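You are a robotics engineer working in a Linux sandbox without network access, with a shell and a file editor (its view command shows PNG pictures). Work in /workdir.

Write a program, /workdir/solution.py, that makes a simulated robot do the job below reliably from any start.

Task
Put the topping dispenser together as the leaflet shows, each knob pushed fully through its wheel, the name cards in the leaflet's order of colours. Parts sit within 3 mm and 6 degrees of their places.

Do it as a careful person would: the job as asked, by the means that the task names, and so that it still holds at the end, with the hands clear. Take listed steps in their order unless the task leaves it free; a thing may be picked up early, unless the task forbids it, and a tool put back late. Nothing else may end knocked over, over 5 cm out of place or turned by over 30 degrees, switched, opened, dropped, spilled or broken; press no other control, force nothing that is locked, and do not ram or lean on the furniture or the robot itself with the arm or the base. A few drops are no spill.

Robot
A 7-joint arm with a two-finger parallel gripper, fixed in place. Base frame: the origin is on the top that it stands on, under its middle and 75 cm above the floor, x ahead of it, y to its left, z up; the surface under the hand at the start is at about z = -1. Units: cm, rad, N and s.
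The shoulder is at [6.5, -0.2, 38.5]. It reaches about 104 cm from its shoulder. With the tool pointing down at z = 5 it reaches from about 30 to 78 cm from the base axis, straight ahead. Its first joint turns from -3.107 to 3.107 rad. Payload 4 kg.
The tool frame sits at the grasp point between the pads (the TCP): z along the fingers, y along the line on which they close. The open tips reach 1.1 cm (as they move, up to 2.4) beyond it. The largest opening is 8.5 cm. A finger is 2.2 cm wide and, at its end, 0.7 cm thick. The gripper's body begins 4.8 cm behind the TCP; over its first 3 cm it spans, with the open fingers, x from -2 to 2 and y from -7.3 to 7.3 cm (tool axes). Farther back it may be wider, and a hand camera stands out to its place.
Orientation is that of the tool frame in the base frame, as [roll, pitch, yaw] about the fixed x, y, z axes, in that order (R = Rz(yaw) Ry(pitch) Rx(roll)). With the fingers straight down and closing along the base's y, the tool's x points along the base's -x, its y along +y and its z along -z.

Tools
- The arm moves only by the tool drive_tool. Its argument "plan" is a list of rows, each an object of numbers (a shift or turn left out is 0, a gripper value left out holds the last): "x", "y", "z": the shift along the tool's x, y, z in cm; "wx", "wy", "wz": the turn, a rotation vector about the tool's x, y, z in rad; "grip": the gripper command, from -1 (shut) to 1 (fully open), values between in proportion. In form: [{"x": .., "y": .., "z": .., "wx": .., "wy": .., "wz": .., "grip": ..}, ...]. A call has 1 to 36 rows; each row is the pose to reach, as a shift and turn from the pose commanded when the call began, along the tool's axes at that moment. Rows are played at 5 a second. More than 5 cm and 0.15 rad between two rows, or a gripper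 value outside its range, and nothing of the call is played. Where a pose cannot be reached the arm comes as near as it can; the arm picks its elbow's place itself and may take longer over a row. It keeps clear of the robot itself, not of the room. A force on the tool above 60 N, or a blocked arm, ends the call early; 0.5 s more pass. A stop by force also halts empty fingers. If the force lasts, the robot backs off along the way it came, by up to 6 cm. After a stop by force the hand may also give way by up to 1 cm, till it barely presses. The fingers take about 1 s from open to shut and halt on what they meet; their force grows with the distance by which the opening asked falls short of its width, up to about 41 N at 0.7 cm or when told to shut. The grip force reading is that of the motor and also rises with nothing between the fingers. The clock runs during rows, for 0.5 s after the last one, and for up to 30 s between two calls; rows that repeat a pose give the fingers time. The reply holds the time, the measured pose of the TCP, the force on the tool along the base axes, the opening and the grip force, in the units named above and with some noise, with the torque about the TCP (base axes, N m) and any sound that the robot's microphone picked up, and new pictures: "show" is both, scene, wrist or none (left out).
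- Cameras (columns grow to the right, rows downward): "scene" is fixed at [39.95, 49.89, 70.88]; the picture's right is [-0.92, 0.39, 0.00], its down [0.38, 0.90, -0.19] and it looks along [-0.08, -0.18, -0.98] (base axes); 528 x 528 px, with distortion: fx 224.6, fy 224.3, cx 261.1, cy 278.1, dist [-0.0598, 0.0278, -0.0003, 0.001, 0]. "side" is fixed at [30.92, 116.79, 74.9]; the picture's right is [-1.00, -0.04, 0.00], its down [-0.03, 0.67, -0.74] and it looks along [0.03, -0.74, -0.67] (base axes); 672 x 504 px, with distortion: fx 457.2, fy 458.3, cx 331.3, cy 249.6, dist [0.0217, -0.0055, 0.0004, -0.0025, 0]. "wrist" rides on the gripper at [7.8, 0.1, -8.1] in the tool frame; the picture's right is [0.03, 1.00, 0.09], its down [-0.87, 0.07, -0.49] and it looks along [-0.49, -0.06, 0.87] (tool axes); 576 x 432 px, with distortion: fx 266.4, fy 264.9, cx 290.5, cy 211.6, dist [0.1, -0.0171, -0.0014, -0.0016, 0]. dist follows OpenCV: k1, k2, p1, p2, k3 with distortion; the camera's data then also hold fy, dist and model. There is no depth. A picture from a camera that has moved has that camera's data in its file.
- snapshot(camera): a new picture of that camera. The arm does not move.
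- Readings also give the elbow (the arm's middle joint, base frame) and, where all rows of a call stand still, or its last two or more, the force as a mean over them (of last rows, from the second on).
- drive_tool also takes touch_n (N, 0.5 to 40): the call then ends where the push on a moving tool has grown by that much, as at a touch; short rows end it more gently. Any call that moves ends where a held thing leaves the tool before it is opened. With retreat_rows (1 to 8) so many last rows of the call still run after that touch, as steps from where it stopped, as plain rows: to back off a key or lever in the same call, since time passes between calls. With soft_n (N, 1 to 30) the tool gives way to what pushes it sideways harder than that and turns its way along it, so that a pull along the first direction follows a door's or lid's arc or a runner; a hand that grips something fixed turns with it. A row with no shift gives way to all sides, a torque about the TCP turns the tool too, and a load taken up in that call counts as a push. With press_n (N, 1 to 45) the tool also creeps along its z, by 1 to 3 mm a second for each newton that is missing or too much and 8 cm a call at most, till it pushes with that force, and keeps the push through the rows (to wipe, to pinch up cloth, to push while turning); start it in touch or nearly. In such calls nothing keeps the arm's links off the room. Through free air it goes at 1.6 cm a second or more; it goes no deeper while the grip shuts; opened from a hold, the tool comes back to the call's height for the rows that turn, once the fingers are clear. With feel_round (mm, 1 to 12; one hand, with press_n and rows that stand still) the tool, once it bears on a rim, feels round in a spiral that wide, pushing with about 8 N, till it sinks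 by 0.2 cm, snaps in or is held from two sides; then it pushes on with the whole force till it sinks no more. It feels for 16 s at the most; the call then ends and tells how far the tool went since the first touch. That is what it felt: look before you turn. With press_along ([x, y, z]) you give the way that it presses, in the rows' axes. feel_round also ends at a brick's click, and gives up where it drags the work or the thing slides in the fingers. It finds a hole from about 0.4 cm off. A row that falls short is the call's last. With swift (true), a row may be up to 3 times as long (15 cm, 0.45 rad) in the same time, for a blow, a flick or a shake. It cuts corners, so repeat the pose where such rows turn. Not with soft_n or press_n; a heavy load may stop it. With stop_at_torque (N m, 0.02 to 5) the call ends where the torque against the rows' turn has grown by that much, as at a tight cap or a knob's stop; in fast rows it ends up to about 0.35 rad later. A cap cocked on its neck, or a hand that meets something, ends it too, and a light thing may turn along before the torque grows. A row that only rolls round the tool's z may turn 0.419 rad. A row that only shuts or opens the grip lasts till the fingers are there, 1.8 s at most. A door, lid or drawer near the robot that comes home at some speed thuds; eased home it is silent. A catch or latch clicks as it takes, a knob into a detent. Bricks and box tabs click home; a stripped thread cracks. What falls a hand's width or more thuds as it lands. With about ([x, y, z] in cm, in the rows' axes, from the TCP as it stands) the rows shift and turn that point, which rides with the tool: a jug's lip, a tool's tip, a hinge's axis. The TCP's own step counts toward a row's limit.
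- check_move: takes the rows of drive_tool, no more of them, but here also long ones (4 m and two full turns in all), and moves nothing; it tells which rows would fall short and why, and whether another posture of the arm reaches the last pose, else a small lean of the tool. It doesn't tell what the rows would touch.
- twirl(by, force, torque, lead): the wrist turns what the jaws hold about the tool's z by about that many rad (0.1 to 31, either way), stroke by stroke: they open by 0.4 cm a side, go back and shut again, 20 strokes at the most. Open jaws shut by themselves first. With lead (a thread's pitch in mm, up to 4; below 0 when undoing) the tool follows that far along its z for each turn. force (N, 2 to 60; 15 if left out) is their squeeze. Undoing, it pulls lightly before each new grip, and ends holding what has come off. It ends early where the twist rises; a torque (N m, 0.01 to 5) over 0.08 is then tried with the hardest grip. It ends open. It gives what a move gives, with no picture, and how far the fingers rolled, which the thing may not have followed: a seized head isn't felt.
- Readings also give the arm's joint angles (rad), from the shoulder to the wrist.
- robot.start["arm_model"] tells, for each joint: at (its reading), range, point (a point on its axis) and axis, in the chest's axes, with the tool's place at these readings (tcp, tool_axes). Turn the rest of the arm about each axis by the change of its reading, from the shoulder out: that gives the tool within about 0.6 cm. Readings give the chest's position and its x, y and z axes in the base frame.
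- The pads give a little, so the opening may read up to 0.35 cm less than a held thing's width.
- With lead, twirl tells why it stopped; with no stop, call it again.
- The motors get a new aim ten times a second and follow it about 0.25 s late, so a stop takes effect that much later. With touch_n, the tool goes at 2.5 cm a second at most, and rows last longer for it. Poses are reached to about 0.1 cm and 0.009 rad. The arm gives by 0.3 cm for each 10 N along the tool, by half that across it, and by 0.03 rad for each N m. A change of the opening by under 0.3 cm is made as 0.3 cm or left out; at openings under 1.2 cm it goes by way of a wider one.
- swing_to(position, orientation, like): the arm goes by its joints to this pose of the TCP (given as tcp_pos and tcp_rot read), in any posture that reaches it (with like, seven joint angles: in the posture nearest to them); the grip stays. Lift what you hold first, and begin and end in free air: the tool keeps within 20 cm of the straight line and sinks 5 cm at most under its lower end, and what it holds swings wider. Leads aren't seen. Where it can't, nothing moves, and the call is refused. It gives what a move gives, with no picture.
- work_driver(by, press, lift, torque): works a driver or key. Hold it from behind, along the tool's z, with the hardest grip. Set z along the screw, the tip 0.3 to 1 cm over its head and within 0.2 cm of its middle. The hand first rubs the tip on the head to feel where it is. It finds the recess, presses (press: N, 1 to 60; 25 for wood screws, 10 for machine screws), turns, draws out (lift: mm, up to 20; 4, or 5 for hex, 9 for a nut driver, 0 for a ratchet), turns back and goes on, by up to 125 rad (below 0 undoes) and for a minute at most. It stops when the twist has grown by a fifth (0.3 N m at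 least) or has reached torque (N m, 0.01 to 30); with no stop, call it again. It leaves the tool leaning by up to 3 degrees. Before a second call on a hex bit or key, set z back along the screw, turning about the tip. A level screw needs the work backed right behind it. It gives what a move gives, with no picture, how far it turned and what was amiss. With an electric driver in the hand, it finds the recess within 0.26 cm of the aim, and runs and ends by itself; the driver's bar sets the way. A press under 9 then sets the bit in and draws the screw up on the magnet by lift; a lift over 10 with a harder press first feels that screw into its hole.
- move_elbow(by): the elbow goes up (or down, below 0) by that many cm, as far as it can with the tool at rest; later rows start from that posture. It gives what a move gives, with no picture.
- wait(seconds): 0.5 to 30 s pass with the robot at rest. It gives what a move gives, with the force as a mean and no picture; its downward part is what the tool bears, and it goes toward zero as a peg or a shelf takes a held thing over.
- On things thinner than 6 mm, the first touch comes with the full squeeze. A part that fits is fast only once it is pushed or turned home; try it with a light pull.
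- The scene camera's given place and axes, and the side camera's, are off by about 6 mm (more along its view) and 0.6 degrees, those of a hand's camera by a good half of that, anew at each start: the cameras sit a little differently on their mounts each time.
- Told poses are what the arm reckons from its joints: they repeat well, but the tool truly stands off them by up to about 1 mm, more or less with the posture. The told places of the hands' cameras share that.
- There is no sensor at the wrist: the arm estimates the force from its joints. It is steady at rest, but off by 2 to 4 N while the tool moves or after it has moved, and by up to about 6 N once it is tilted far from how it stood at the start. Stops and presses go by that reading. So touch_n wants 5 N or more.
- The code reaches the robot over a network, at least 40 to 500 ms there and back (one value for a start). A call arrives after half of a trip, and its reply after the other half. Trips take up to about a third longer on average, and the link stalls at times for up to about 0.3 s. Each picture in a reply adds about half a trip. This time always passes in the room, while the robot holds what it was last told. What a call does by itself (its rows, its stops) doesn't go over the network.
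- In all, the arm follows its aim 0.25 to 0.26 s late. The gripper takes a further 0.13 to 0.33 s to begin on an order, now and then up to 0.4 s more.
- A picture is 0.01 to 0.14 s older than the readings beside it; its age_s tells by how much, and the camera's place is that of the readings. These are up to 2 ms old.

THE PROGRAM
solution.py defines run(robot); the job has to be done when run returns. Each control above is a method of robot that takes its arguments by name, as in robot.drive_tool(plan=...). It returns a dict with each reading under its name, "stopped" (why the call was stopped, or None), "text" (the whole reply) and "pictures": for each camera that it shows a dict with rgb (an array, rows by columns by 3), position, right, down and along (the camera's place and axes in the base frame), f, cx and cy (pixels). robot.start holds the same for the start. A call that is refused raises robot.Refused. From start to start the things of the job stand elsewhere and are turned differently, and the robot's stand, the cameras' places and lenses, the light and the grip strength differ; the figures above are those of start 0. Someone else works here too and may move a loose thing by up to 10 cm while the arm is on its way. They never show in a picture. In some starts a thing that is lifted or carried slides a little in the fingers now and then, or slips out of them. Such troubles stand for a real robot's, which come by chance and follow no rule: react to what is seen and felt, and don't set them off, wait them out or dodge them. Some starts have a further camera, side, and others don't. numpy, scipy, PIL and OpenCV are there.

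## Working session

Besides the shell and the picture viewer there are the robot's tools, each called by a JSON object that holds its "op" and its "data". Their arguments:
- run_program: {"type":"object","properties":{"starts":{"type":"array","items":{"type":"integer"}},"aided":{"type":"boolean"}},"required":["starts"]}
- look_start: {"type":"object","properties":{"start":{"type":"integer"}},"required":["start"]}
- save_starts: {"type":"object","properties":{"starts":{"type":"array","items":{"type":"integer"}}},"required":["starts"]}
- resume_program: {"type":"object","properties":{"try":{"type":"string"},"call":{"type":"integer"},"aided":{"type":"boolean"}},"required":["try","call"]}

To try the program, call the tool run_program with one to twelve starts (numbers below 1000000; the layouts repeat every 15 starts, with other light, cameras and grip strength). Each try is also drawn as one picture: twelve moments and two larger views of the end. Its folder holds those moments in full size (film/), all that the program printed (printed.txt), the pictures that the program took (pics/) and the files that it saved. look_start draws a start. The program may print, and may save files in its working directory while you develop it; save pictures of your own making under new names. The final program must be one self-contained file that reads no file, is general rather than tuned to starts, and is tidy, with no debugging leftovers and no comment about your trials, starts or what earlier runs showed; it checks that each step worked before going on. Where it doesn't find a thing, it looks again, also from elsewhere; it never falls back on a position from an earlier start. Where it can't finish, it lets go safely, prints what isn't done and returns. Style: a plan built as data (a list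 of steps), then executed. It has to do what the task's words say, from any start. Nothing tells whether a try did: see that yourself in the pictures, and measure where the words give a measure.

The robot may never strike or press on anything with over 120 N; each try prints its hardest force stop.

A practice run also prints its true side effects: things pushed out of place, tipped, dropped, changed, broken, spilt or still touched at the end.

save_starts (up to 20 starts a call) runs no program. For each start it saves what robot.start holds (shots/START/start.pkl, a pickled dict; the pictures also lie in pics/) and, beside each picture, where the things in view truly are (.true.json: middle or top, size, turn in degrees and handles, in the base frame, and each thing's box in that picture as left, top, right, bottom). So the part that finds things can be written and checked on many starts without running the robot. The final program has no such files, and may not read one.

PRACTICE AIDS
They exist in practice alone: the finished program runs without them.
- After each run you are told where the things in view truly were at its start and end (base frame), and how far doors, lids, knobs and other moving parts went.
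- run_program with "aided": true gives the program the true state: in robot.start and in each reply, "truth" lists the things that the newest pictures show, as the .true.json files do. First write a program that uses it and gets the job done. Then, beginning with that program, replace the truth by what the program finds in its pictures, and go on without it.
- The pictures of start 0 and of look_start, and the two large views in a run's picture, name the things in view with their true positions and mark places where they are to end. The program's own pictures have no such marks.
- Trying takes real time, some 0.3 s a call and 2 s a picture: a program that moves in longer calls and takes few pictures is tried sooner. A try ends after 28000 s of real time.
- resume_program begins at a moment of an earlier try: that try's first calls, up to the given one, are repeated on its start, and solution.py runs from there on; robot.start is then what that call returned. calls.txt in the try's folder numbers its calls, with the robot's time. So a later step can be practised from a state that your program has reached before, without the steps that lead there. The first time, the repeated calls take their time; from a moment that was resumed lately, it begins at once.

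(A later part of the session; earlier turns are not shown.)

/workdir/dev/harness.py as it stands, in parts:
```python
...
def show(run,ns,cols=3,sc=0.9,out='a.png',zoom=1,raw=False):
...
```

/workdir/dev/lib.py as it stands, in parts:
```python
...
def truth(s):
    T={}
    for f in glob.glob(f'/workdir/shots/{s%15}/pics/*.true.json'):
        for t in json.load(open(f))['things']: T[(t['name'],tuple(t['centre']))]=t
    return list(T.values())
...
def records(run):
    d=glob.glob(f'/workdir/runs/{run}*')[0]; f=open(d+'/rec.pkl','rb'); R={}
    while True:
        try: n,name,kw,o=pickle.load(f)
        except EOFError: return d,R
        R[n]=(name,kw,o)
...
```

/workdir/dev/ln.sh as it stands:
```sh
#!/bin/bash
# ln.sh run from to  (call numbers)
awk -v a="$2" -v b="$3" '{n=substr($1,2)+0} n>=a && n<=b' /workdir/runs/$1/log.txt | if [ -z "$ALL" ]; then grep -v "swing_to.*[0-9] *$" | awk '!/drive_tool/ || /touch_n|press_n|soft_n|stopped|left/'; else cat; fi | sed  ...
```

```bash
cd /workdir; cat src/j_choice.py; cat dev/harness.py | head -120
```

```text
# ----------------------------------------------------------------------------------------------
# Choosing a part, a grasp and a way round to put it
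# ----------------------------------------------------------------------------------------------

HOVER, LIFT, STANDOFF = 7.0, 2.5, 3.0
TO_FINGERTIPS = turn(Y, -33 * DEG)  # from the tool's z to the camera's line of sight to them


@dataclass(eq=False)
class Target:
    pose: np.ndarray  # where a part is let go
    way_out: np.ndarray  # from there to where it is just free
    final: bool = True  # False on the table
    twist: float = 0.0

    def offset(self, standoff):
        return self.way_out + standoff * unit(self.way_out)

    def barred(self, kind, room):
        """Whether a part of a kind would run into something on its way in."""
        return any(room.gap(moved(self.pose, share * self.offset(STANDOFF)), kind.hull) < 0.1 for share in (0, 0.5, 1))

    def tools(self, grasp, share):
        """The tool's pose there; with a twist, the two at a share of it, just before a finger grazes the host."""
        if not self.twist:
            return [self.pose @ grasp]
        return [self.pose @ shift(y=-1) @ turn(Y, side * share * self.twist) @ grasp for side in (-1, 1)]

    def effort(self, grasp):
        """How awkward a grasp is there. Part of the twist will do, at a cost."""
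        return min(cost + max(effort(tool, self.offset(STANDOFF)) for tool in self.tools(grasp, share))
                   for share, cost in ((1, 0), (0.55, 5))[:1 + bool(self.twist)])


@dataclass
class Transfer:
    part: Part
    grasp: Grasp
    target: Target
    twin: np.ndarray
    cost: float

    def stations(self):
        """Where the hand takes the part and where it lets go: its pose, its way from there and its opening."""
        return [(self.part.place @ self.grasp.pose, LIFT * Z, self.grasp.opening)] + [
            (tool, self.target.offset(STANDOFF), release_opening(self.grasp.width))
            for tool in self.target.tools(self.twin @ self.grasp.pose, 0.55)]

    def meets(self, other):
        """Whether the hand or the part would run into another part."""
        room = Room([other], -math.inf)
        return self.target.barred(self.part.kind, room) or any(crowding(*at, room) == math.inf for at in self.stations())


def backed(tool, cm=HOVER):
    return tool @ shift(z=-cm)


def release_opening(width):
    return max(width + 0.7, 1.3)


def effort(tool, offset):
    """How awkward it is to be at a pose, to back off from it and to move from it by an offset."""
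    if tilt(tool) > 62 * DEG:
        return math.inf
    grazing = max(tilt(tool @ TO_FINGERTIPS) - 50 * DEG, 0)
    return (3 * tilt(tool) ** 2 + 6 * grazing ** 2
            + max(strain(joints_for(pose)) for pose in (tool, backed(tool), moved(tool, offset))))


def crowding(tool, offset, opening, room):
    """How near the hand comes to things meanwhile."""
    gap = 0.8
    for pose in (tool, *(backed(tool, cm) for cm in (1, 2.5, 4.5, HOVER)), moved(tool, offset / 2), moved(tool, offset)):
        gap = room.hand_gap(pose, opening, gap)
        if gap < 0.08:
            return math.inf
    return 2 * (0.8 - gap) ** 2


class Chooser:
    """Weighs the ways to move one of some like parts."""

    def __init__(self, bench, parts):
        self.bench, self.parts, self.kind = bench, parts, parts[0].kind
        self.rooms, self.crowdings = {part: bench.room(part) for part in parts}, {}
        self.takes = [(grasp, part, effort(part.place @ grasp.pose, LIFT * Z)) for grasp in self.kind.grasps
                      for part in parts]
        self.takes = [take for take in self.takes if take[2] < math.inf]

    def crowding(self, part, tool, offset, opening):
        key = part, (tool.round(3) + 0.0).tobytes(), opening
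        if key not in self.crowdings:
            self.crowdings[key] = crowding(tool, offset, opening, self.rooms[part])
        return self.crowdings[key]

    def options(self, target):
        for grasp, takes in itertools.groupby(self.takes, key=lambda take: take[0]):
            if grasp.cost < 0.5 or not target.final:
                puts = [(twin, target.effort(twin @ grasp.pose)) for twin in self.kind.twins]
                for (_, part, take), (twin, put) in itertools.product(takes, puts):
                    if put < math.inf:
                        turning = 0.5 * apart(part.place, target.pose @ twin)[1]
                        yield Transfer(part, grasp, target, twin, grasp.cost + take + put + turning)

    def transfer(self, target):
        """The easiest way to bring a part to a target in one grasp, or None."""
        bars = [part for part in self.bench.strays() if target.barred(self.kind, Room([part], -math.inf))]
        best, least = None, math.inf
        for option in sorted(self.options(target), key=lambda option: option.cost):
            if option.cost < least and all(bar is option.part for bar in bars):
                take, *puts = option.stations()
                option.cost += self.crowding(option.part, *take)
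                if option.cost < least:
                    option.cost += (max(self.crowding(option.part, *put) for put in puts)
                                    + 0.03 * np.abs(joints_for(take[0]) - joints_for(puts[0][0])).max())
                if option.cost < least:
                    best, least = option, option.cost
        return best

    def unblock(self, target):
        """A way to lay aside another part that is in the way of a transfer to a target, or None."""
        strays = self.bench.strays()
        wanted = Chooser(self.bench.without(strays), self.parts).transfer(target)
        for stray in strays if wanted else ():
            if stray is not wanted.part and wanted.meets(stray):
                transfer = Chooser(self.bench, [stray]).detour(lambda laid: not wanted.meets(laid), stray.kind.rests[:1])
                if transfer:
                    return transfer
        return None

    def detour(self, suits, rests):
        """A way to lay a part on the table so that it suits, or else on a face from which it can be turned so."""
        for rest in rests:
            for stop in itertools.islice(table_places(self.bench, self.parts[0], rest), 80):
                if rest is not rests[0] or suits(Part(self.kind, stop.pose)):
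                    transfer = self.transfer(stop)
                    if transfer:
                        return transfer
        return None


def table_places(bench, part, attitude):
    """Free places on the table for a part in an attitude: near, handy and roomy ones first, and well spread."""
    def dislike(spot):
        return (0.3 * math.dist(spot, middle) + abs(math.hypot(*spot[:2]) - 52)
                - 3 * min(cdist([spot[:2]], taken).min(), 12))

    kind, middle = part.kind, part.middle
    parts = bench.parts + [Part(DOORSTEP, bench.stand.pose)]
    taken = np.vstack([bench.foreign] + [apply(part.place, part.kind.hull.skin) for part in parts])[:, :2]
    room, attitude, spots = Room(parts, -math.inf), lying(kind.shape, attitude)[0], sorted(bench.spots, key=dislike)
    attitude = moved(attitude, -apply(attitude, kind.shape.middle) * (1, 1, 0))
    while spots:
        for yaw in (0, 45, -45, 90, -90, 135, -135, 180):
            pose = frame(spots[0]) @ turn(Z, heading(bench.stand.pose) + yaw * DEG) @ attitude
            if room.gap(pose, kind.hull) > 1 and kind.hull.distance(apply(inverse(pose), bench.foreign)).min() > 3:
                yield Target(pose, 0.3 * Z, final=False)
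        spots = [spot for spot in spots if math.dist(spot, spots[0]) > 7]
from lib import *
import lib,traceback,time
R=None
def fmt(d): return ' '.join(f'{x:.2f}' for x in d[:3])+' / '+' '.join(f'{x/DEG:.1f}' for x in d[3:])
def name(t): return getattr(getattr(t,'kind',None),'name',type(t).__name__)
def save_state(h,tag,**extra):
    B=h.bench
    pickle.dump(dict(parts=[(p.kind.name,p.pose,p.bay,p.on is not None) for p in B.parts],table=B.table,spots=B.spots,foreign=B.foreign,cam=h.camera.pose,mount=h.mount,grip=h.arm.grip,
        reply={k:v for k,v in h.arm.reply.items() if k!='pictures'},held=h.held and (h.held.kind.name,h.held.pose),**extra),open(f'mine/{tag}.pkl','wb'))
def load_state(f,robot=None):
    S=pickle.load(open(f,'rb')); B=Bench(); B.parts=[Part(KINDS[n],p) for n,p,_,_ in S['parts']]; B.table=S['table']; B.spots=S.get('spots',[]); B.foreign=S.get('foreign',B.foreign)
    B.stand=(B.of(STAND)+[None])[0]
    for p,(_,_,bay,on) in zip(B.parts,S['parts']): p.bay=bay; p.on=B.stand if on else None
    h=Hand.__new__(Hand); h.bench=B; h.camera=Camera(); h.camera.pose=S['cam']; h.mount=S['mount']; h.held=S['held'] and Part(KINDS[S['held'][0]],S['held'][1])
    h.arm=Arm.__new__(Arm); h.arm.robot=robot; h.arm.grip=S['grip']; h.arm.holding=False; h.arm.note(dict(S['reply'],stopped=None))
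    h.arm.holding=bool(h.held)
    return h,S
def instrument(r):
    def wrap(cls,m,after):
        f=getattr(cls,m)
        def g(self,*a,**k):
            post=after(self,*a)
            try: out=f(self,*a,**k)
            except Trouble as t:
                if not getattr(t,'said',0):
                    r.say('TROUBLE in',m,str(t)); t.said=1
                if m=='advance': print(f'[{r.n}] {a[0]}: {t}')
                raise
            if callable(post): post(out)
            return out
        setattr(cls,m,g)
    def keep():
        if os.path.exists(f'mine/{r.n:03d}.png'): save_state(r.hand,f'{r.n:03d}')
    def held(s,v,*a):
        p=s.hand.held.pose
        return lambda o:(r.say('  held',o and round(o,2),fmt(difference(inverse(s.hand.held.pose),inverse(p)))),keep())
    def stand(s,v):
        a=s.bench.stand.pose
        return lambda o:(r.say('  stand',round(o,2),fmt(difference(a,s.bench.stand.pose))),keep())
    def host(s,v,step):
        h=s.bench.host(step.kind,step.bay); b=h.pose
        if h is not s.bench.stand: return lambda o:(r.say('  host',round(o,2),fmt(difference(b,h.pose))),keep())
    def settle(s,part,views,*a):
        p=part.pose
        if part not in s.parts: return lambda o:setattr(part,'merit',o)
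        return lambda o:(r.say('  settle',part.kind.name,round(o,2),fmt(difference(p,part.pose))),keep())
    wrap(Fitter,'see_held',held); wrap(Fitter,'see_host',host); wrap(Fitter,'see_stand',stand); wrap(Bench,'settle',settle)
    wrap(Fitter,'measure',lambda s,step,p,*a:lambda o:(r.say('  measure',step,round(o,2),fmt(s.bench.off_seat(p))),keep()))
    wrap(Fitter,'grip',lambda s,p,g:r.say(' take',p.kind.name,p.place[:3,3].round(1),'tilt',round(tilt(p.place@g.pose)/DEG),'w',g.width))
    def ins(s,step,twin,*a):
        tool=s.tool_for(step,twin); r.say(' insert tilt',round(tilt(tool)/DEG),tool[:3,3].round(2)); seat=s.bench.seat(step.kind,step.bay); n=r.n
        return lambda o:r.say(' inserted',step,'probes',(r.n-n+2)//4,((s.arm.pose[:3,3]-tool[:3,3])@seat[:3,:3]).round(2))
    wrap(Fitter,'insert',ins); wrap(Fitter,'lay_down',lambda s,p:r.say(' lay_down',p[:3,3].round(1)))
    def drive(s,step,twin):
        r.drive=(s.bench.seat(KNOB,step.bay),twin@inverse(s.hand.held.pose),[]); r.say(' drive tilt',round(tilt(s.arm.pose)/DEG))
        return lambda o:r.say(' driven',*r.drive[2])
    def stroke(s,step):
        seat,grasp,L=r.drive; arm=s.arm; d=[difference(seat,p@inverse(grasp)) for p in (arm.pose,arm.aim)]; f=np.array(arm.reply['force'])@seat[:3,:3]
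        def post(o):
            L.append(f'{o[0]:.{1+(o[0]<0.7)}f}/{o[1]:.0f}/{o[2]:.0f}'); r.say(f'    push arm {d[0][1]:.2f} short {o[0]:.2f} lean {o[1]:.1f} kink {o[2]:.1f} dip {-d[1][3]/DEG:.1f} F {-f[1]:.0f} give {d[1][1]-d[0][1]:.2f}'); keep()
        return post
    wrap(Fitter,'drive_home',drive); wrap(Fitter,'see_knob_and_chute',stroke)
    wrap(Fitter,'see_wheel',lambda s,*a:lambda o:s.hand.held and r.say(f'  wheel {o[0]:.2f} {o[1]/DEG:.0f}'))
    wrap(Bench,'search',lambda s,k,*a:lambda o:(len(a)<3 or a[2]) and r.say(' search',k.name,[(p.middle.round(0).tolist(),np.round(getattr(p,'merit',0),2).tolist()) for p in o],f'cpu {time.process_time():.0f}'))
    wrap(Bench,'leads',lambda s,k,v,*a:lambda o:(r.say(' leads',k.name,len(v),[(round(float(m),2),p.middle.round(1).tolist()) for m,p in o[:3]],f'cpu {time.process_time():.0f}'),keep()))
    wrap(Survey,'accept',lambda s,p:lambda o:(r.say(' accept',p.kind.name,p.middle.round(1),'up',p.pose[2,:3].round(2)),keep()))
    for c,m in ((Hand,'go'),(Hand,'look_at'),(Fitter,'advance'),(Fitter,'put_aside')): wrap(c,m,lambda *a:None)
    wrap(Survey,'look_again',lambda s,p:(r.say(' look_again',p.round(1)),save_state(s.hand,f'again{r.n}',n=r.n,colours=r.colours)))
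    wrap(Survey,'read_colours',lambda s:lambda o:(setattr(r,'colours',o),r.say(o)))
    def step(s,st):
        k=r.k=make_plan(r.colours).index(st,r.__dict__.get('k',0)); r.say('STEP',k,st,time.strftime('%H:%M:%S')); save_state(s.hand,f'step{k}',colours=r.colours,n=r.n)
    wrap(Job,'carry_out',step); wrap(Job,'finish',lambda s:(r.say('FINISH'),save_state(s.hand,'step99',colours=r.colours,n=r.n)))
    wrap(Hand,'look',lambda s:lambda o:(setattr(r,'hand',s),keep()))
def job_from(h):
    j=Job.__new__(Job); j.bench,j.hand,j.survey,j.fitter=h.bench,h,Survey(h),Fitter(h); return j
def scene_at(run,n):
    """the view of call n, with the state after its fits"""
    d,R=records(run); h,S=load_state(f'{d}/mine/{n:03d}.pkl'); p=picture(d,R,n)
    v=View(p,h.camera,[Body(finger_shape(round(h.arm.opening,1)),told_pose(p)@inverse(h.mount))]); v.n=n
    if h.held: h.held.on=v.riders[0]
    return h,v
def show(run,ns,cols=3,sc=0.9,out='a.png',zoom=1,raw=False):
    ims=[]
    for n in ns:
        r=run
        if isinstance(n,tuple): r,n=n
        h,v=scene_at(r,n); P=h.bench.parts+[h.held]*bool(h.held)
        im=overlay(v,[] if raw else [p for p in P if p.kind not in (ROBOT,LEAFLET)],P,sc=zoom,crop=False)
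        if zoom>1:
            c=np.int32(v.project(apply(v.riders[0].pose,(0,0,4)))*zoom); x,y=np.clip(c-(288,216),0,np.array(im.shape[1::-1])-(576,432)); im=np.ascontiguousarray(im[y:y+432,x:x+576])
        cv2.putText(im,f'{r} {n}',(5,20),0,0.6,(255,0,255),2); ims.append(im)
    mont(ims,cols,sc,out)
def crops(run,ns,box,sc=2,cols=3,out='a.png',gamma=0.8):
    d,R=records(run); ims=[]
    for n in ns:
        im=np.ascontiguousarray(picture(d,R,n)['rgb'][box[1]:box[3],box[0]:box[2]]); im=cv2.resize(im,None,fx=sc,fy=sc,interpolation=cv2.INTER_CUBIC); im=(255*(im/255.)**gamma).astype(np.uint8); cv2.putText(im,f'{n}',(5,20),0,0.6,(255,0,255),2); ims.append(im)
    mont(ims,cols,1,out)
def wire(v,pieces,pose=np.eye(4),im=None,col=(255,0,255),gamma=0.6):
    if im is None: im=np.ascontiguousarray((255*(v.rgb/255.)**gamma).astype(np.uint8))
    for pc in pieces:
        for a,b in pc.edges():
            q=v.project(apply(pose,np.linspace(a,b,40))); ok=v.shows(q,-50)
            for i in range(39):
                if ok[i] and ok[i+1]: cv2.line(im,tuple(np.int32(q[i]+.5)),tuple(np.int32(q[i+1]+.5)),col,1)
    return im
```

```bash
cd /workdir/dev; python - <<'E'
from harness import *
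show('040_start5',[('040_start5',326),('040_start7',70),('040_start7',82),('040_start7',96),('040_start7',98),('040_start2',54)],cols=3,sc=0.9)
d,R=records('040_start5')
for t in truth(R,326) if 0 else []: print(t)
E
grep -n "def truth" -A12 lib.py; grep -n "def records" -A8 lib.py
```

```text
71:def truth(s):
72-    T={}
73-    for f in glob.glob(f'/workdir/shots/{s%15}/pics/*.true.json'):
74-        for t in json.load(open(f))['things']: T[(t['name'],tuple(t['centre']))]=t
75-    return list(T.values())
76-def true_stand(s):
77-    t=[t for t in truth(s) if 'stand' in t['name']][0]
78-    return rest(t['centre'][0],t['centre'][1],t['foot_top_z'][0],t['yaw'])@shift(0,1.3,0)
79-
80-KINDS={k.name:k for k in [STAND,TRAY,LEAFLET,CATCHER,CHUTE,WHEEL,KNOB,HOPPER,LID,ROBOT,*CARDS.values()]}
81-class Proxy:
82-    """records the calls"""
83-    def __init__(s,robot,n=0): s.r=robot; s.start=robot.start; s.Refused=robot.Refused; s.n=n; s.log=open('log.txt','w',buffering=1); s.rec=open('rec.pkl','wb'); s.dump('start',{},robot.start); s.t=0
96:def records(run):
97-    d=glob.glob(f'/workdir/runs/{run}*')[0]; f=open(d+'/rec.pkl','rb'); R={}
98-    while True:
99-        try: n,name,kw,o=pickle.load(f)
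100-        except EOFError: return d,R
101-        R[n]=(name,kw,o)
102-def picture(d,R,n):
103-    p=dict(R[n][2]['pictures']['wrist']); p['rgb']=np.array(Image.open(f'{d}/mine/{n:03d}.png').convert('RGB')); return p
104-def all_views(run,cam,mount=None):
```

View /workdir/v/a.png

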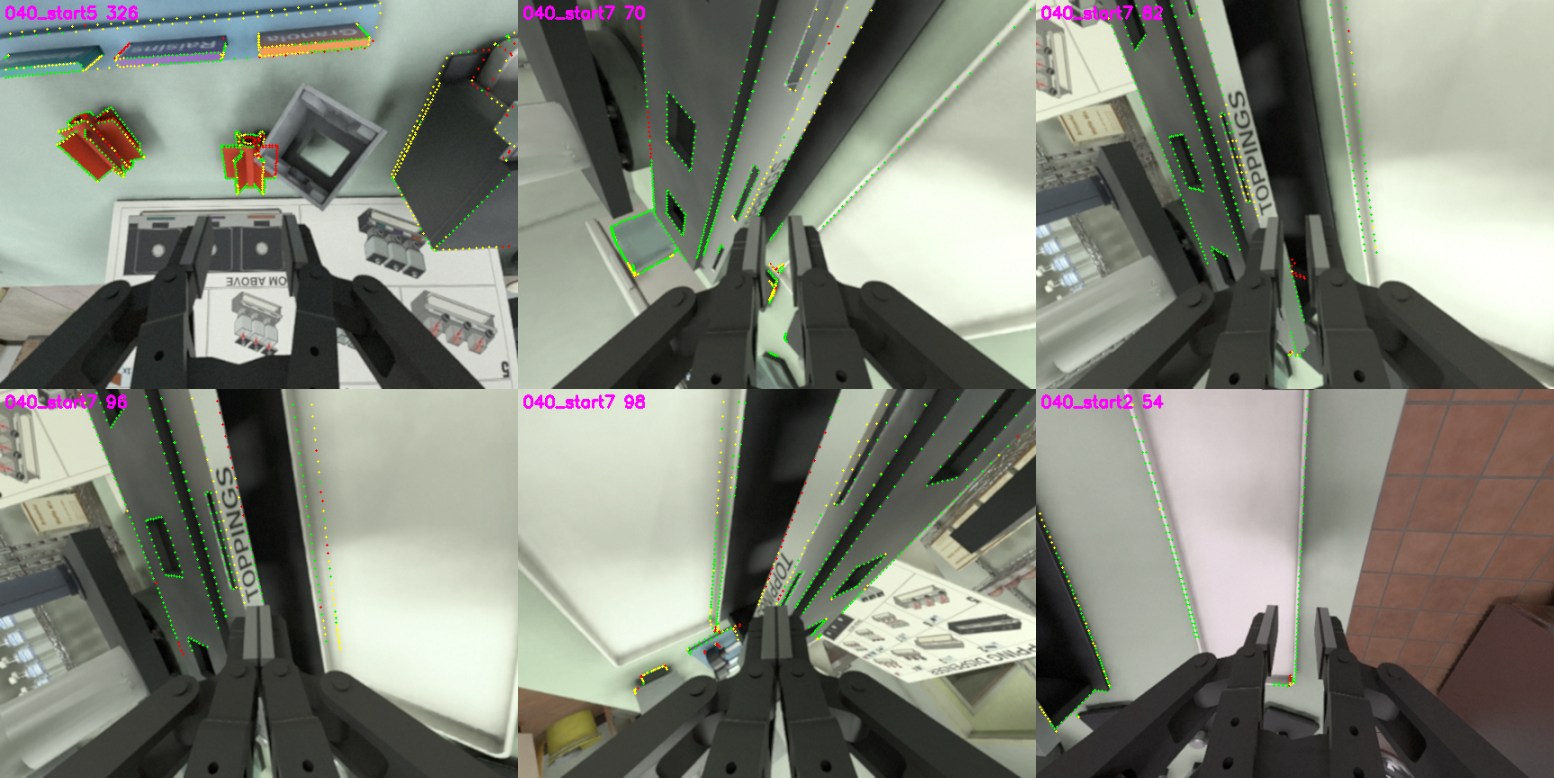

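```bash
cd /workdir; cat src/d_view.py
```

```text
# ----------------------------------------------------------------------------------------------
# Pictures, and finding shapes in them
# ----------------------------------------------------------------------------------------------

class Camera:
    """A camera's error of mounting: its true pose is its told pose times pose."""

    def __init__(self):
        self.pose = np.eye(4)


class Body:
    """A shape at a pose, which is given in the frame of what it rides on, else in the base frame."""

    def __init__(self, shape, pose, on=None):
        self.shape, self.pose, self.on = shape, pose, on

    @property
    def place(self):
        return self.pose if self.on is None else self.on.place @ self.pose

    def ride(self, carrier):
        """Stays where it is, but from now on moves with a carrier, or with none."""
        self.pose, self.on = self.place if carrier is None else inverse(carrier.place) @ self.place, carrier


def told_pose(picture):
    return frame(picture["position"], orthonormal(np.array([picture["right"], picture["down"], picture["along"]]).T))


class View:
    def __init__(self, picture, camera, riders=()):
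        self.told, self.camera, self.riders = told_pose(picture), camera, list(riders)
        self.focal = np.array([picture["f"], picture.get("fy", picture["f"])])
        self.centre = np.array([picture["cx"], picture["cy"]])
        self.dist = np.array(picture.get("dist", np.zeros(5)), float)
        self.rgb = np.ascontiguousarray(picture["rgb"], np.uint8)
        self.size = np.array(self.rgb.shape[1::-1])

    @property
    def pose(self):
        return self.told @ self.camera.pose

    def levelled(self):
        """The picture, scaled so that the commonest bright greenish colour becomes the table's."""
        colours = cv2.blur(self.rgb, (5, 5))[::6, ::6].reshape(-1, 3) + 1.0
        logs = np.log(colours)
        features = np.c_[logs[:, 1] / 0.2, (logs[:, 1] - logs[:, 0]) / 0.03, (logs[:, 1] - logs[:, 2]) / 0.03]
        weights = np.clip(logs[:, 1] - logs[:, 0], 1e-3, 0.1) * colours[:, 1] ** 2
        nearness = np.exp(-0.5 * cdist(features[::13], features, "sqeuclidean")) * weights
        likeliest = nearness[nearness.sum(1).argmax()]
        return cv2.GaussianBlur(self.rgb * np.float32(TABLE * likeliest.sum() / (likeliest @ colours)), (0, 0), 0.8)

    @property
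    def table_mask(self):
        """Where the picture is even and has the table's tint."""
        colours, window = cv2.blur(self.levelled, (3, 3)), np.ones((7, 7), np.uint8)
        spread = cv2.morphologyEx(np.log(colours[..., 1] + 0.05), cv2.MORPH_GRADIENT, window)
        return np.uint8((np.linalg.norm(tint(colours) - tint(TABLE), axis=2) < 0.06) & (spread < 0.12)
                        & (colours[..., 1] > 0.35))

    def pixels(self, local):
        """Where points given in the camera's frame show; far outside if they don't."""
        depth = np.maximum(local[..., 2], 1e-3)
        x, y = local[..., 0] / depth, local[..., 1] / depth
        r2 = x * x + y * y
        k1, k2, p1, p2, k3 = self.dist
        gain = 1 + r2 * (k1 + r2 * (k2 + r2 * k3))
        bent = np.stack([x * gain + 2 * p1 * x * y + p2 * (r2 + 2 * x * x),
                         y * gain + p1 * (r2 + 2 * y * y) + 2 * p2 * x * y], -1)
        return np.where((r2 < 2.6)[..., None], bent * self.focal + self.centre, -1000.0)

    def project(self, points):
        return self.pixels(apply(inverse(self.pose), points))

    def shows(self, pixels, margin=3):
        return ((pixels >= margin) & (pixels < self.size - 1 - margin)).all(-1)

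    def trace(self, rays, bodies):
        """The range, expected colour and finish of what lies along rays (base frame)."""
        eye = self.pose[:3, 3]
        ranges, veils, colours = np.full(len(rays), 1e3), np.full(len(rays), 1e3), np.tile(TABLE, (len(rays), 1))
        finishes = np.full(len(rays), NOTHING)
        for body in bodies:
            pose, shape = body.place, body.shape
            towards = apply(pose, shape.middle) - eye
            near = np.flatnonzero(towards @ towards - np.maximum(rays @ towards, 0) ** 2 < shape.radius ** 2)
            if len(near):
                reach, piece, plane, veil = shape.cast(apply(inverse(pose), eye), rays[near] @ pose[:3, :3])
                first = reach < ranges[near]
                light = 0.55 + 0.45 * np.clip(plane[first, :3] @ pose[2, :3], 0, 1)
                light[plane[first] @ (*shape.middle, 1) > 1] *= shape.gloom
                hit, piece = near[first], piece[first]
                ranges[hit], finishes[hit] = reach[first], shape.finishes[piece]
                colours[hit] = shape.colours[piece] * light[:, None]
                veils[near] = np.minimum(veils[near], veil)
        tinted = veils < ranges
        colours[tinted] = 0.4 * colours[tinted] + 0.6 * TINT
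        return ranges, colours, np.where(tinted & (finishes == NOTHING), CLEAR, finishes)

    def astride(self, local, offsets, bodies):
        """Traces rays that pass either side of points in the camera's frame, by some offsets in pixels."""
        across = np.c_[offsets, np.zeros(len(local))] * local[:, 2:] / self.focal[0]
        rays = unit(np.vstack([local + across, local - across])) @ self.pose[:3, :3].T
        return [np.stack(np.split(part, 2)) for part in self.trace(rays, bodies)]

    def share_seen(self, points, bodies=()):
        """The share of some points that are in the picture and not hidden."""
        sight = points - self.pose[:3, 3]
        ranges = self.trace(unit(sight), [*bodies, *self.riders])[0]
        return np.mean(self.shows(self.project(points)) & (ranges > np.linalg.norm(sight, axis=1) - 1))

    def expect(self, points, bodies):
        """The colour and finish that should show in line with a grid of points."""
        _, colours, finishes = self.trace(unit(points.reshape(-1, 3) - self.pose[:3, 3]), bodies)
        return colours.reshape(points.shape).astype(np.float32), finishes.reshape(points.shape[:-1])


def sample(image, pixels):
    pixels = pixels.astype(np.float32)
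    return cv2.remap(image, pixels[..., 0], pixels[..., 1], cv2.INTER_LINEAR, borderMode=cv2.BORDER_REPLICATE)


def hue(colours):
    return colours - colours.mean(-1, keepdims=True)


def tint(colours):
    """The part of a colour that shade doesn't change."""
    return hue(np.log(colours + 0.05))


def vivid(colours):
    """Colours with their hue stressed, since shade changes it less than brightness."""
    return colours + 1.5 * hue(colours)


def matches(view, body, yaws, slide, others, ground):
    """Turns a body about the vertical and slides it by up to slide cm; returns the best (score, pose) pairs.

    ground: the bodies on which it lies, if not on the table.
    """
    cell = max(0.28, body.shape.radius / 24)
    rim, room = round(1.0 / cell), math.ceil(slide / cell)
    ticks = np.arange(-room - rim - int(body.shape.radius / cell), room + rim + int(body.shape.radius / cell) + 1) * cell
    middle = apply(body.place, body.shape.middle)
    points = middle + np.stack([*np.meshgrid(ticks, ticks), np.zeros((len(ticks),) * 2)], -1)
    pixels = view.project(points)
    known, finishes = view.expect(points, list(others) + view.riders)
    seen = vivid(sample(view.levelled, pixels) - known)
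    seen[(finishes == VAGUE) | ~view.shows(pixels)] = 0
    seen += np.random.default_rng(0).normal(0, 0.03, seen.shape).astype(np.float32)
    best, best_yaw = np.zeros((2 * room + 1,) * 2, np.float32), np.zeros((2 * room + 1,) * 2)
    inner = points[room:-room, room:-room]
    background = view.expect(inner, ground)[0]
    for yaw in yaws:
        trial = Body(body.shape, frame(middle) @ turn(Z, yaw) @ moved(body.place, -middle))
        colours = view.expect(inner, [trial, *ground])[0] - background
        if not colours.any():
            continue
        mask = cv2.dilate(np.uint8(colours.any(2)), np.ones((2 * rim + 1,) * 2, np.uint8))
        left, top, width, height = cv2.boundingRect(mask)
        cut = np.s_[top:top + height, left:left + width]
        score = cv2.matchTemplate(seen[top:top + height + 2 * room, left:left + width + 2 * room],
                                  vivid(cv2.GaussianBlur(colours, (0, 0), 0.7))[cut], cv2.TM_CCOEFF_NORMED,
                                  mask=mask[cut])
        best_yaw[score > best] = yaw
        best = np.fmax(best, score)
    peaks = np.argwhere((best == cv2.dilate(best, np.ones((9, 9), np.uint8))) & (best > 0.3))
    return [(float(best[row, column]), frame(middle + ((column - room) * cell, (row - room) * cell, 0))
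             @ turn(Z, best_yaw[row, column]) @ moved(body.place, -middle)) for row, column in peaks]


def contrast(colours, others):
    """How far colours are apart, with shade counting for little."""
    ratios = np.log((colours + 0.05) / (others + 0.05))
    return np.linalg.norm(ratios - 0.75 * ratios.mean(-1, keepdims=True), axis=-1)


def faded(colours):
    """Colours as they come out in a levelled picture."""
    return (colours - 0.25 * hue(colours)) * (0.92, 1.02, 1.0)


class Sighting:
    """Where some views show the colours of a shape, and no known thing accounts for them."""

    CELL, HALF = 0.006, np.array([175, 135])  # a grid of rays, through the plane at a depth of 1

    def __init__(self, shape, views, others):
        self.shape, self.random = shape, np.random.default_rng(0)
        self.points, self.normals, colours = shape.surface(150)
        self.colours, paints = np.unique(colours, axis=0, return_inverse=True)
        self.paints, self.main = paints.ravel(), np.bincount(paints.ravel()).argmax()
        self.charts = {view: self.chart(view, others) for view in views}

    def chart(self, view, others):
        """For each ray how far it is free, and how much more its colour is each of the shape's than the expected."""
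        local = np.insert(np.dstack(np.meshgrid(*(self.CELL * np.arange(-n, n + 1) for n in self.HALF))), 2, 1, axis=2)
        rays, pixels = unit(local.reshape(-1, 3)) @ view.pose[:3, :3].T, view.pixels(local)
        ranges, expected, finishes = view.trace(rays, others + view.riders)
        seen = sample(view.levelled, pixels).reshape(-1, 3)
        ranges[~view.shows(pixels).ravel() | (rays[:, 2] > -0.5)] = 0
        faces = (expected.sum(1) * (finishes != NOTHING) * (ranges > 0)).round(2)
        for face in np.unique(faces[faces > 0]):
            expected[faces == face] = np.median(seen[faces == face], 0)
        new, unlike = 1.25 * contrast(seen, expected)[:, None], contrast(seen[:, None], faded(self.colours))
        merits = np.clip(2.5 * (new - unlike) / (new + unlike + 0.08), -1, 1)
        if len(self.shape.pieces) == 1:  # it has no gaps, whatever is printed on it
            merits = ndimage.grey_closing(merits.reshape(*local.shape[:2], 1), (9, 9, 1)).reshape(-1, 1)
        return ranges, merits

    def merits(self, view, points, paints):
        """How much some points look like some of the colours in a view, from -1 to 1; 0 where they are hidden."""
        (ranges, merits), local = self.charts[view], apply(inverse(view.pose), points)
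        cells = np.rint(local[..., :2] / np.maximum(local[..., 2:], 1e-3) / self.CELL).clip(-self.HALF, self.HALF)
        rays = ((cells + self.HALF) @ (1, 2 * self.HALF[0] + 1)).astype(int)
        return merits[rays, paints] * (np.linalg.norm(local, axis=-1) < ranges[rays] + 0.3)

    def spots(self, low, high):
        """The points in a box round which the views agree on the main colour, the clearest first."""
        def vote(points):
            merits = np.array([self.merits(view, points, self.main) for view in self.charts])
            return np.minimum(merits, 2 * merits).sum(0).clip(0) / (merits != 0).sum(0).clip(2.8)

        grid = np.stack(np.meshgrid(*(np.arange(a, b, 0.6, np.float32) for a, b in zip(low, high))), -1)
        votes = np.float32([vote(slab) for slab in grid])
        blobs = np.subtract(*(ndimage.gaussian_filter(votes, blur, mode="constant") for blur in (1.7, 5)))
        peaks = (blobs == ndimage.maximum_filter(blobs, 7)) & (blobs > 0.02)
        return grid[peaks][np.argsort(-blobs[peaks])]

    def cover(self, views, axes, places):
        """How much of its own colours the shape covers in some views, less other colours, at one pose or many."""
        points, normals = (vectors @ axes.swapaxes(-1, -2) for vectors in (self.points, self.normals))
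        return sum((self.merits(view, points + places[..., None, :], self.paints)
                    * np.abs(normals @ unit(places - view.pose[:3, 3])[..., None])[..., 0]).mean(-1) / len(views)
                   for view in views)

    def poses(self, views, spot, floor):
        """The poses of the shape at a spot and above a floor, in any attitude, that cover most."""
        middle = self.points[self.paints == self.main].mean(0)
        axes, places = Rotation.random(800, self.random).as_matrix()[:, None], np.tile(spot, (800, 1, 1))
        for keep, scale in ((30, 0.6), (16, 0.5), (10, 0.3), (6, 0.2), (6, 0.1), (4, 0)):
            depths = (axes[..., 2, :] @ (middle - self.shape.corners).T).max(-1)
            places[..., 2] = np.maximum(places[..., 2], floor + depths)
            scores = self.cover(views, axes, places - axes @ middle)
            families = np.argsort(-scores.max(1))[:keep]
            axes, places = (values[families, scores[families].argmax(1), None] for values in (axes, places))
            steps = scale * DRAWS[:80] @ orthonormal(self.random.normal(size=(6, 6)))
            axes, places = Rotation.from_rotvec(0.4 * steps[:, 3:]).as_matrix() @ axes, places + steps[:, :3]
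        return [frame(place, attitude) @ frame(-middle) for attitude, place in zip(axes[:, 0], places[:, 0])]


class Outline:
    """The edge points of a body that a view should show, with the colour step expected at each."""

    def __init__(self, view, body, others, most=400):
        self.view, self.body = view, body
        self.points, self.tangents = body.shape.points, body.shape.tangents
        local, pixels, normals = self.locate()
        inside = np.flatnonzero(view.shows(pixels))
        if body not in view.riders:
            inside = inside[(view.astride(local[inside], 6 * normals[inside], view.riders)[2] == NOTHING).all(0)]
        local, scene = local[inside], [body] + [other for other in [*others, *view.riders] if other is not body]
        ranges, colours, finishes = view.astride(local, 0.6 * normals[inside], scene)
        step = colours[0] - colours[1]
        size, shiny = np.linalg.norm(vivid(step), axis=1), (finishes == SHINY).any(0)
        behind, vague = ranges - 0.988 * np.linalg.norm(local, axis=1), finishes == VAGUE
        keep = np.flatnonzero((behind > np.where(vague, 3, -0.05)).all(0) & (size > np.where(shiny, 0.1, 0.2)))
        if len(keep) > most:
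            keep = keep[np.linspace(0, len(keep) - 1, most).astype(int)]
        self.points, self.tangents, self.found = (rows[inside[keep]] for rows in (self.points, self.tangents, pixels))
        # Either side of an edge may be the brighter one on metal, on glass and between strong colours.
        self.step, self.tint_step = unit(step)[keep], (tint(colours[0]) - tint(colours[1]))[keep]
        self.coloured = np.linalg.norm(self.tint_step, axis=1) > 0.28
        glassy = (finishes.min(0, initial=VAGUE) == NOTHING) & (finishes.max(0, initial=NOTHING) == CLEAR)
        self.either_way = (shiny & (size < 0.7) | glassy | vague.any(0))[keep] | self.coloured

    def locate(self):
        to_camera = inverse(self.view.pose) @ self.body.place
        local = apply(to_camera, self.points)
        pixels = self.view.pixels(local)
        along = unit(self.view.pixels(local + 0.01 * self.tangents @ to_camera[:3, :3].T) - pixels)
        return local, pixels, along[:, ::-1] * (1, -1)

    def profiles(self, reach):
        """The colours across each point, every half pixel, and how well they step as expected."""
        _, pixels, normals = self.locate()
        spots = pixels[:, None] + np.arange(-reach - 3, reach + 3.01, 0.5)[:, None] * normals[:, None]
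        colours = sum(sample(self.view.rgb, spots + slide * normals[:, None, ::-1] * (1, -1)).astype(np.float32)
                      for slide in (-1, 0, 1)) / 3
        slope, tinting = (cv2.filter2D(values, -1, np.array([[-1, -3, -3, 0, 3, 3, 1]]) / 12.0)[:, 5:-5]
                          for values in (colours, tint(colours / 255)))
        slope = np.where(self.either_way[:, None], np.linalg.norm(slope, axis=2) - 1.5,
                         np.einsum("nkc,nc->nk", slope, self.step))
        share = np.einsum("nkc,nc->nk", tinting, self.tint_step) / ((self.tint_step ** 2).sum(1, keepdims=True) + 1e-9)
        slope[self.coloured] *= np.clip(share[self.coloured] / 0.1, 0, 1)
        before, here, after = slope[:, :-2], slope[:, 1:-1], slope[:, 2:]
        return colours, np.where((here > before) & (here >= after) & (here > 3), here, 0)

    def search(self, reach):
        """Finds for each point the likeliest step within reach (pixels); sets found and strength."""
        _, pixels, normals = self.locate()
        colours, steps = self.profiles(reach)
        rows, offsets = np.arange(len(pixels)), np.arange(-reach, reach + 0.01, 0.5)
        best = (np.sqrt(steps) * np.exp(-0.5 * (offsets / (0.7 * reach)) ** 2)).argmax(1)
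        self.strength = np.minimum(steps[rows, best] / 12, 1)
        # A lens blurs light itself, so the middle of a step is taken from the squares of the values.
        rises = np.diff(colours[rows[:, None], best[:, None] + np.arange(13)] ** 2, axis=1)
        rises = np.maximum(np.einsum("nkc,nc->nk", rises, unit(rises[:, 3:-3].sum(1))), 1e-6)
        ticks, middle = np.arange(-2.75, 3, 0.5), np.zeros(len(rows))
        for _ in range(4):
            weights = rises * np.exp(-0.5 * ((ticks - middle[:, None]) / 1.2) ** 2)
            middle = weights @ ticks / weights.sum(1)
        self.found = pixels + np.where(self.strength > 0, offsets[best] + middle, 0)[:, None] * normals

    def residuals(self):
        """Misses in pixels, and their derivatives by the body's pose and by the camera's."""
        local, pixels, normals = self.locate()
        flat = local[:, :2] / local[:, 2:]
        gain = self.view.focal[0] / local[:, 2:] * (1 + 2 * self.view.dist[0] * (flat ** 2).sum(1, keepdims=True))
        by_local = gain * np.c_[normals, -(normals * flat).sum(1)]
        by_point = by_local @ (inverse(self.view.pose) @ self.body.place)[:3, :3]
        return (((self.found - pixels) * normals).sum(1), np.c_[by_point, np.cross(self.points, by_point)],
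                -np.c_[by_local, np.cross(local, by_local)])

    def agreement(self):
        """How many points lie on an edge of the picture."""
        self.search(2)
        return float((np.minimum(2 * self.strength, 1) * (np.abs(self.residuals()[0]) < 1.2)).sum())


class Belief:
    """Where a body or camera is thought to be, and by how much it may be off, along and about some frame's axes."""

    def __init__(self, thing, cm, degrees, about=None):
        self.thing, self.pose = thing, thing.pose
        spread = np.r_[np.broadcast_to(cm, 3), np.broadcast_to(degrees, 3) * DEG]
        self.root = (np.eye(6) if about is None else adjoint(inverse(about) @ thing.pose)) / spread[:, None]


DRAWS = np.vstack([np.zeros(6), np.random.default_rng(0).normal(size=(1500, 6))])


def seek(views, belief, others, reach=14):
    """Moves a body to the best of many poses drawn from a belief. Returns the share of edge points that it suits."""
    body, rates, merits = belief.thing, [np.zeros((0, 6))], [np.zeros((0, 4 * reach + 1))]
    for outline in (Outline(view, body, others, 300 // len(views)) for view in views):
        if len(outline.points):
            rates.append(outline.residuals()[1])
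            merits.append(np.sqrt(np.minimum(outline.profiles(reach)[1] / 12, 1)))
    spread, best = np.linalg.inv(belief.root), np.zeros(6)
    rates, merits = np.float32(2 * np.vstack(rates) @ spread), np.pad(np.vstack(merits), ((0, 0), (6, 6)))
    for scale, count, slack in ((1.0, 1500, 5), (0.3, 500, 3), (0.1, 200, 3)):
        table = np.float32(np.max([np.roll(merits, k, 1) * (1 - (k / (slack + 1)) ** 2) for k in range(-slack, slack + 1)], 0))
        draws = best + scale * DRAWS[:count]
        columns = np.clip(rates @ np.float32(draws.T) + (2 * reach + 6.5), 0, table.shape[1] - 1).astype(np.int32)
        shares = np.take_along_axis(table, columns, 1).sum(0) / (len(table) + 10)
        best = draws[(shares - 0.004 * (draws ** 2).sum(1)).argmax()]
    body.pose = nudged(body.pose, spread @ best)
    return shares.max()


def fit(sightings, beliefs, others=(), reaches=(3, 2.5, 2)):
    """Moves the things of the beliefs till the bodies' edges meet those in the views.

    sightings: pairs of a view and a body. Returns the share of edge points that agree.
    """
    slots = {id(belief.thing): slice(6 * k, 6 * k + 6) for k, belief in enumerate(beliefs)}
    outlines = []
    for stage, reach in enumerate(reaches):
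        if stage in (0, len(reaches) - 2):
            outlines = [Outline(view, body, others) for view, body in sightings]
            outlines = [outline for outline in outlines if len(outline.points)]
        for outline in outlines:
            outline.search(reach)
        for _ in range(2):
            normal, pull = np.zeros((6 * len(beliefs),) * 2), np.zeros(6 * len(beliefs))
            for belief in beliefs:
                slot, information = slots[id(belief.thing)], belief.root.T @ belief.root
                normal[slot, slot] += information
                pull[slot] += information @ difference(belief.thing.pose, belief.pose)
            for outline in outlines:
                miss, by_body, by_camera = outline.residuals()
                jacobian = np.zeros((len(miss), len(pull)))
                by_carrier = by_body @ adjoint(inverse(outline.body.pose))
                for thing, part in ((outline.body, by_body), (outline.body.on, by_carrier),
                                    (outline.view.camera, by_camera)):
                    if id(thing) in slots:
                        jacobian[:, slots[id(thing)]] = part
                weight = 0.3 * outline.strength / (1 + (miss / (0.35 * reach)) ** 2)
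                normal += jacobian.T @ (jacobian * weight[:, None])
                pull += jacobian.T @ (miss * weight)
            step = np.linalg.solve(normal, pull)
            for belief in beliefs:
                belief.thing.pose = nudged(belief.thing.pose, step[slots[id(belief.thing)]])
    return sum(outline.agreement() for outline in outlines) / (sum(len(outline.points) for outline in outlines) + 10)


def refit(views, belief, others, reach=14):
    """Seeks a body and fits it. Returns the share of edge points that agree."""
    seek(views, belief, others, reach)
    return fit([(view, belief.thing) for view in views], [belief], others)


def ranked(outcomes):
    """Entries that begin with a score, the best first."""
    return sorted(outcomes, key=lambda outcome: -outcome[0])
```

```bash
cd /workdir; for r in runs/03[89]_* runs/040*; do grep -A12 "take crumb\|take hopper" $r/log.txt | grep -A1 "touch_n': 9" | grep -v "touch_n\|^--" | sed 's/.* w //' | awk '{printf "%s/%s ", $1,$2}'; echo; done; W=150 dev/ln.sh 040_start2 59 80
```

```text
0.26/21.0 0.26/21.4 0.26/21.4 0.26/21.5 0.26/21.1 0.26/21.4 0.26/21.5 
0.29/18.2 0.29/18.4 0.29/18.2 0.29/18.2 
0.28/22.8 0.28/22.6 
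0.28/34.4 0.28/34.3 0.28/34.4 
0.26/21.6 0.26/21.4 0.26/21.3 0.26/21.4 
0.28/22.2 0.28/22.0 0.28/23.0 0.28/22.3 
0.28/34.8 0.28/34.1 0.28/34.4 0.28/34.7 
0.27/22.6 0.27/22.7 0.27/22.1 0.27/22.0 
0.28/28.1 0.28/28.2 0.28/27.9 
0.29/40.0 0.29/40.1 0.29/40.3 0.29/39.6 
0.27/30.2 [63/161s] 0.27/30.3 0.27/29.7 0.27/30.2 
0.26/21.5 0.26/21.7 0.26/21.1 0.26/21.1 
0.27/36.3 
0.28/27.4 0.28/27.1 
0.0/26.3 0.28/28.5 0.28/28.5 

0.28/30.3 0.28/30.3 
0.28/23.8 0.28/23.5 0.28/23.4 0.28/23.2 0.28/23.4 0.28/23.2 
0.29/25.8 
0.27/37.5 
[67 settle teal card 0.85 -0.06 0.04 0 / 0 0.2 0.7
[67 settle knob 0.8 -0.05 0.01 0.03 / -1.1 0.3 0.5
[67 leads crumb catcher 4 [(0.91, [49.8, 0.7, 0.7]), (0.87, [49.9, 0.7, 0.7]), (0.08, [56.8, 0.5, 0.7])] cpu 85
[67 accept crumb catcher [49.8 0.7 0.7] up [-0. -0. 1.]
[69 stand 0.94 0.01 0 0 / 0 0.0 0.0
[69 take crumb catcher [49.8 0.7 -0.1] tilt 0 w 0.3
[72 settle crumb catcher 0.86 0.04 0.03 0 / -0.1 0.1 0.0
[73 3 t9 [54.31 -2.29 2.9 ] F [-0.9, 0.1, 0.8] w 2.42 0 
[76 held 0.83 0 -0.01 0 / -0.3 0.2 -0.1
[77 DROP crumb catcher [54.3 -2.3 5.4] fall 2.3
[79 TROUBLE in go it slipped out of the fingers
[80 look_again [54.3 -2.3 5.4]
```

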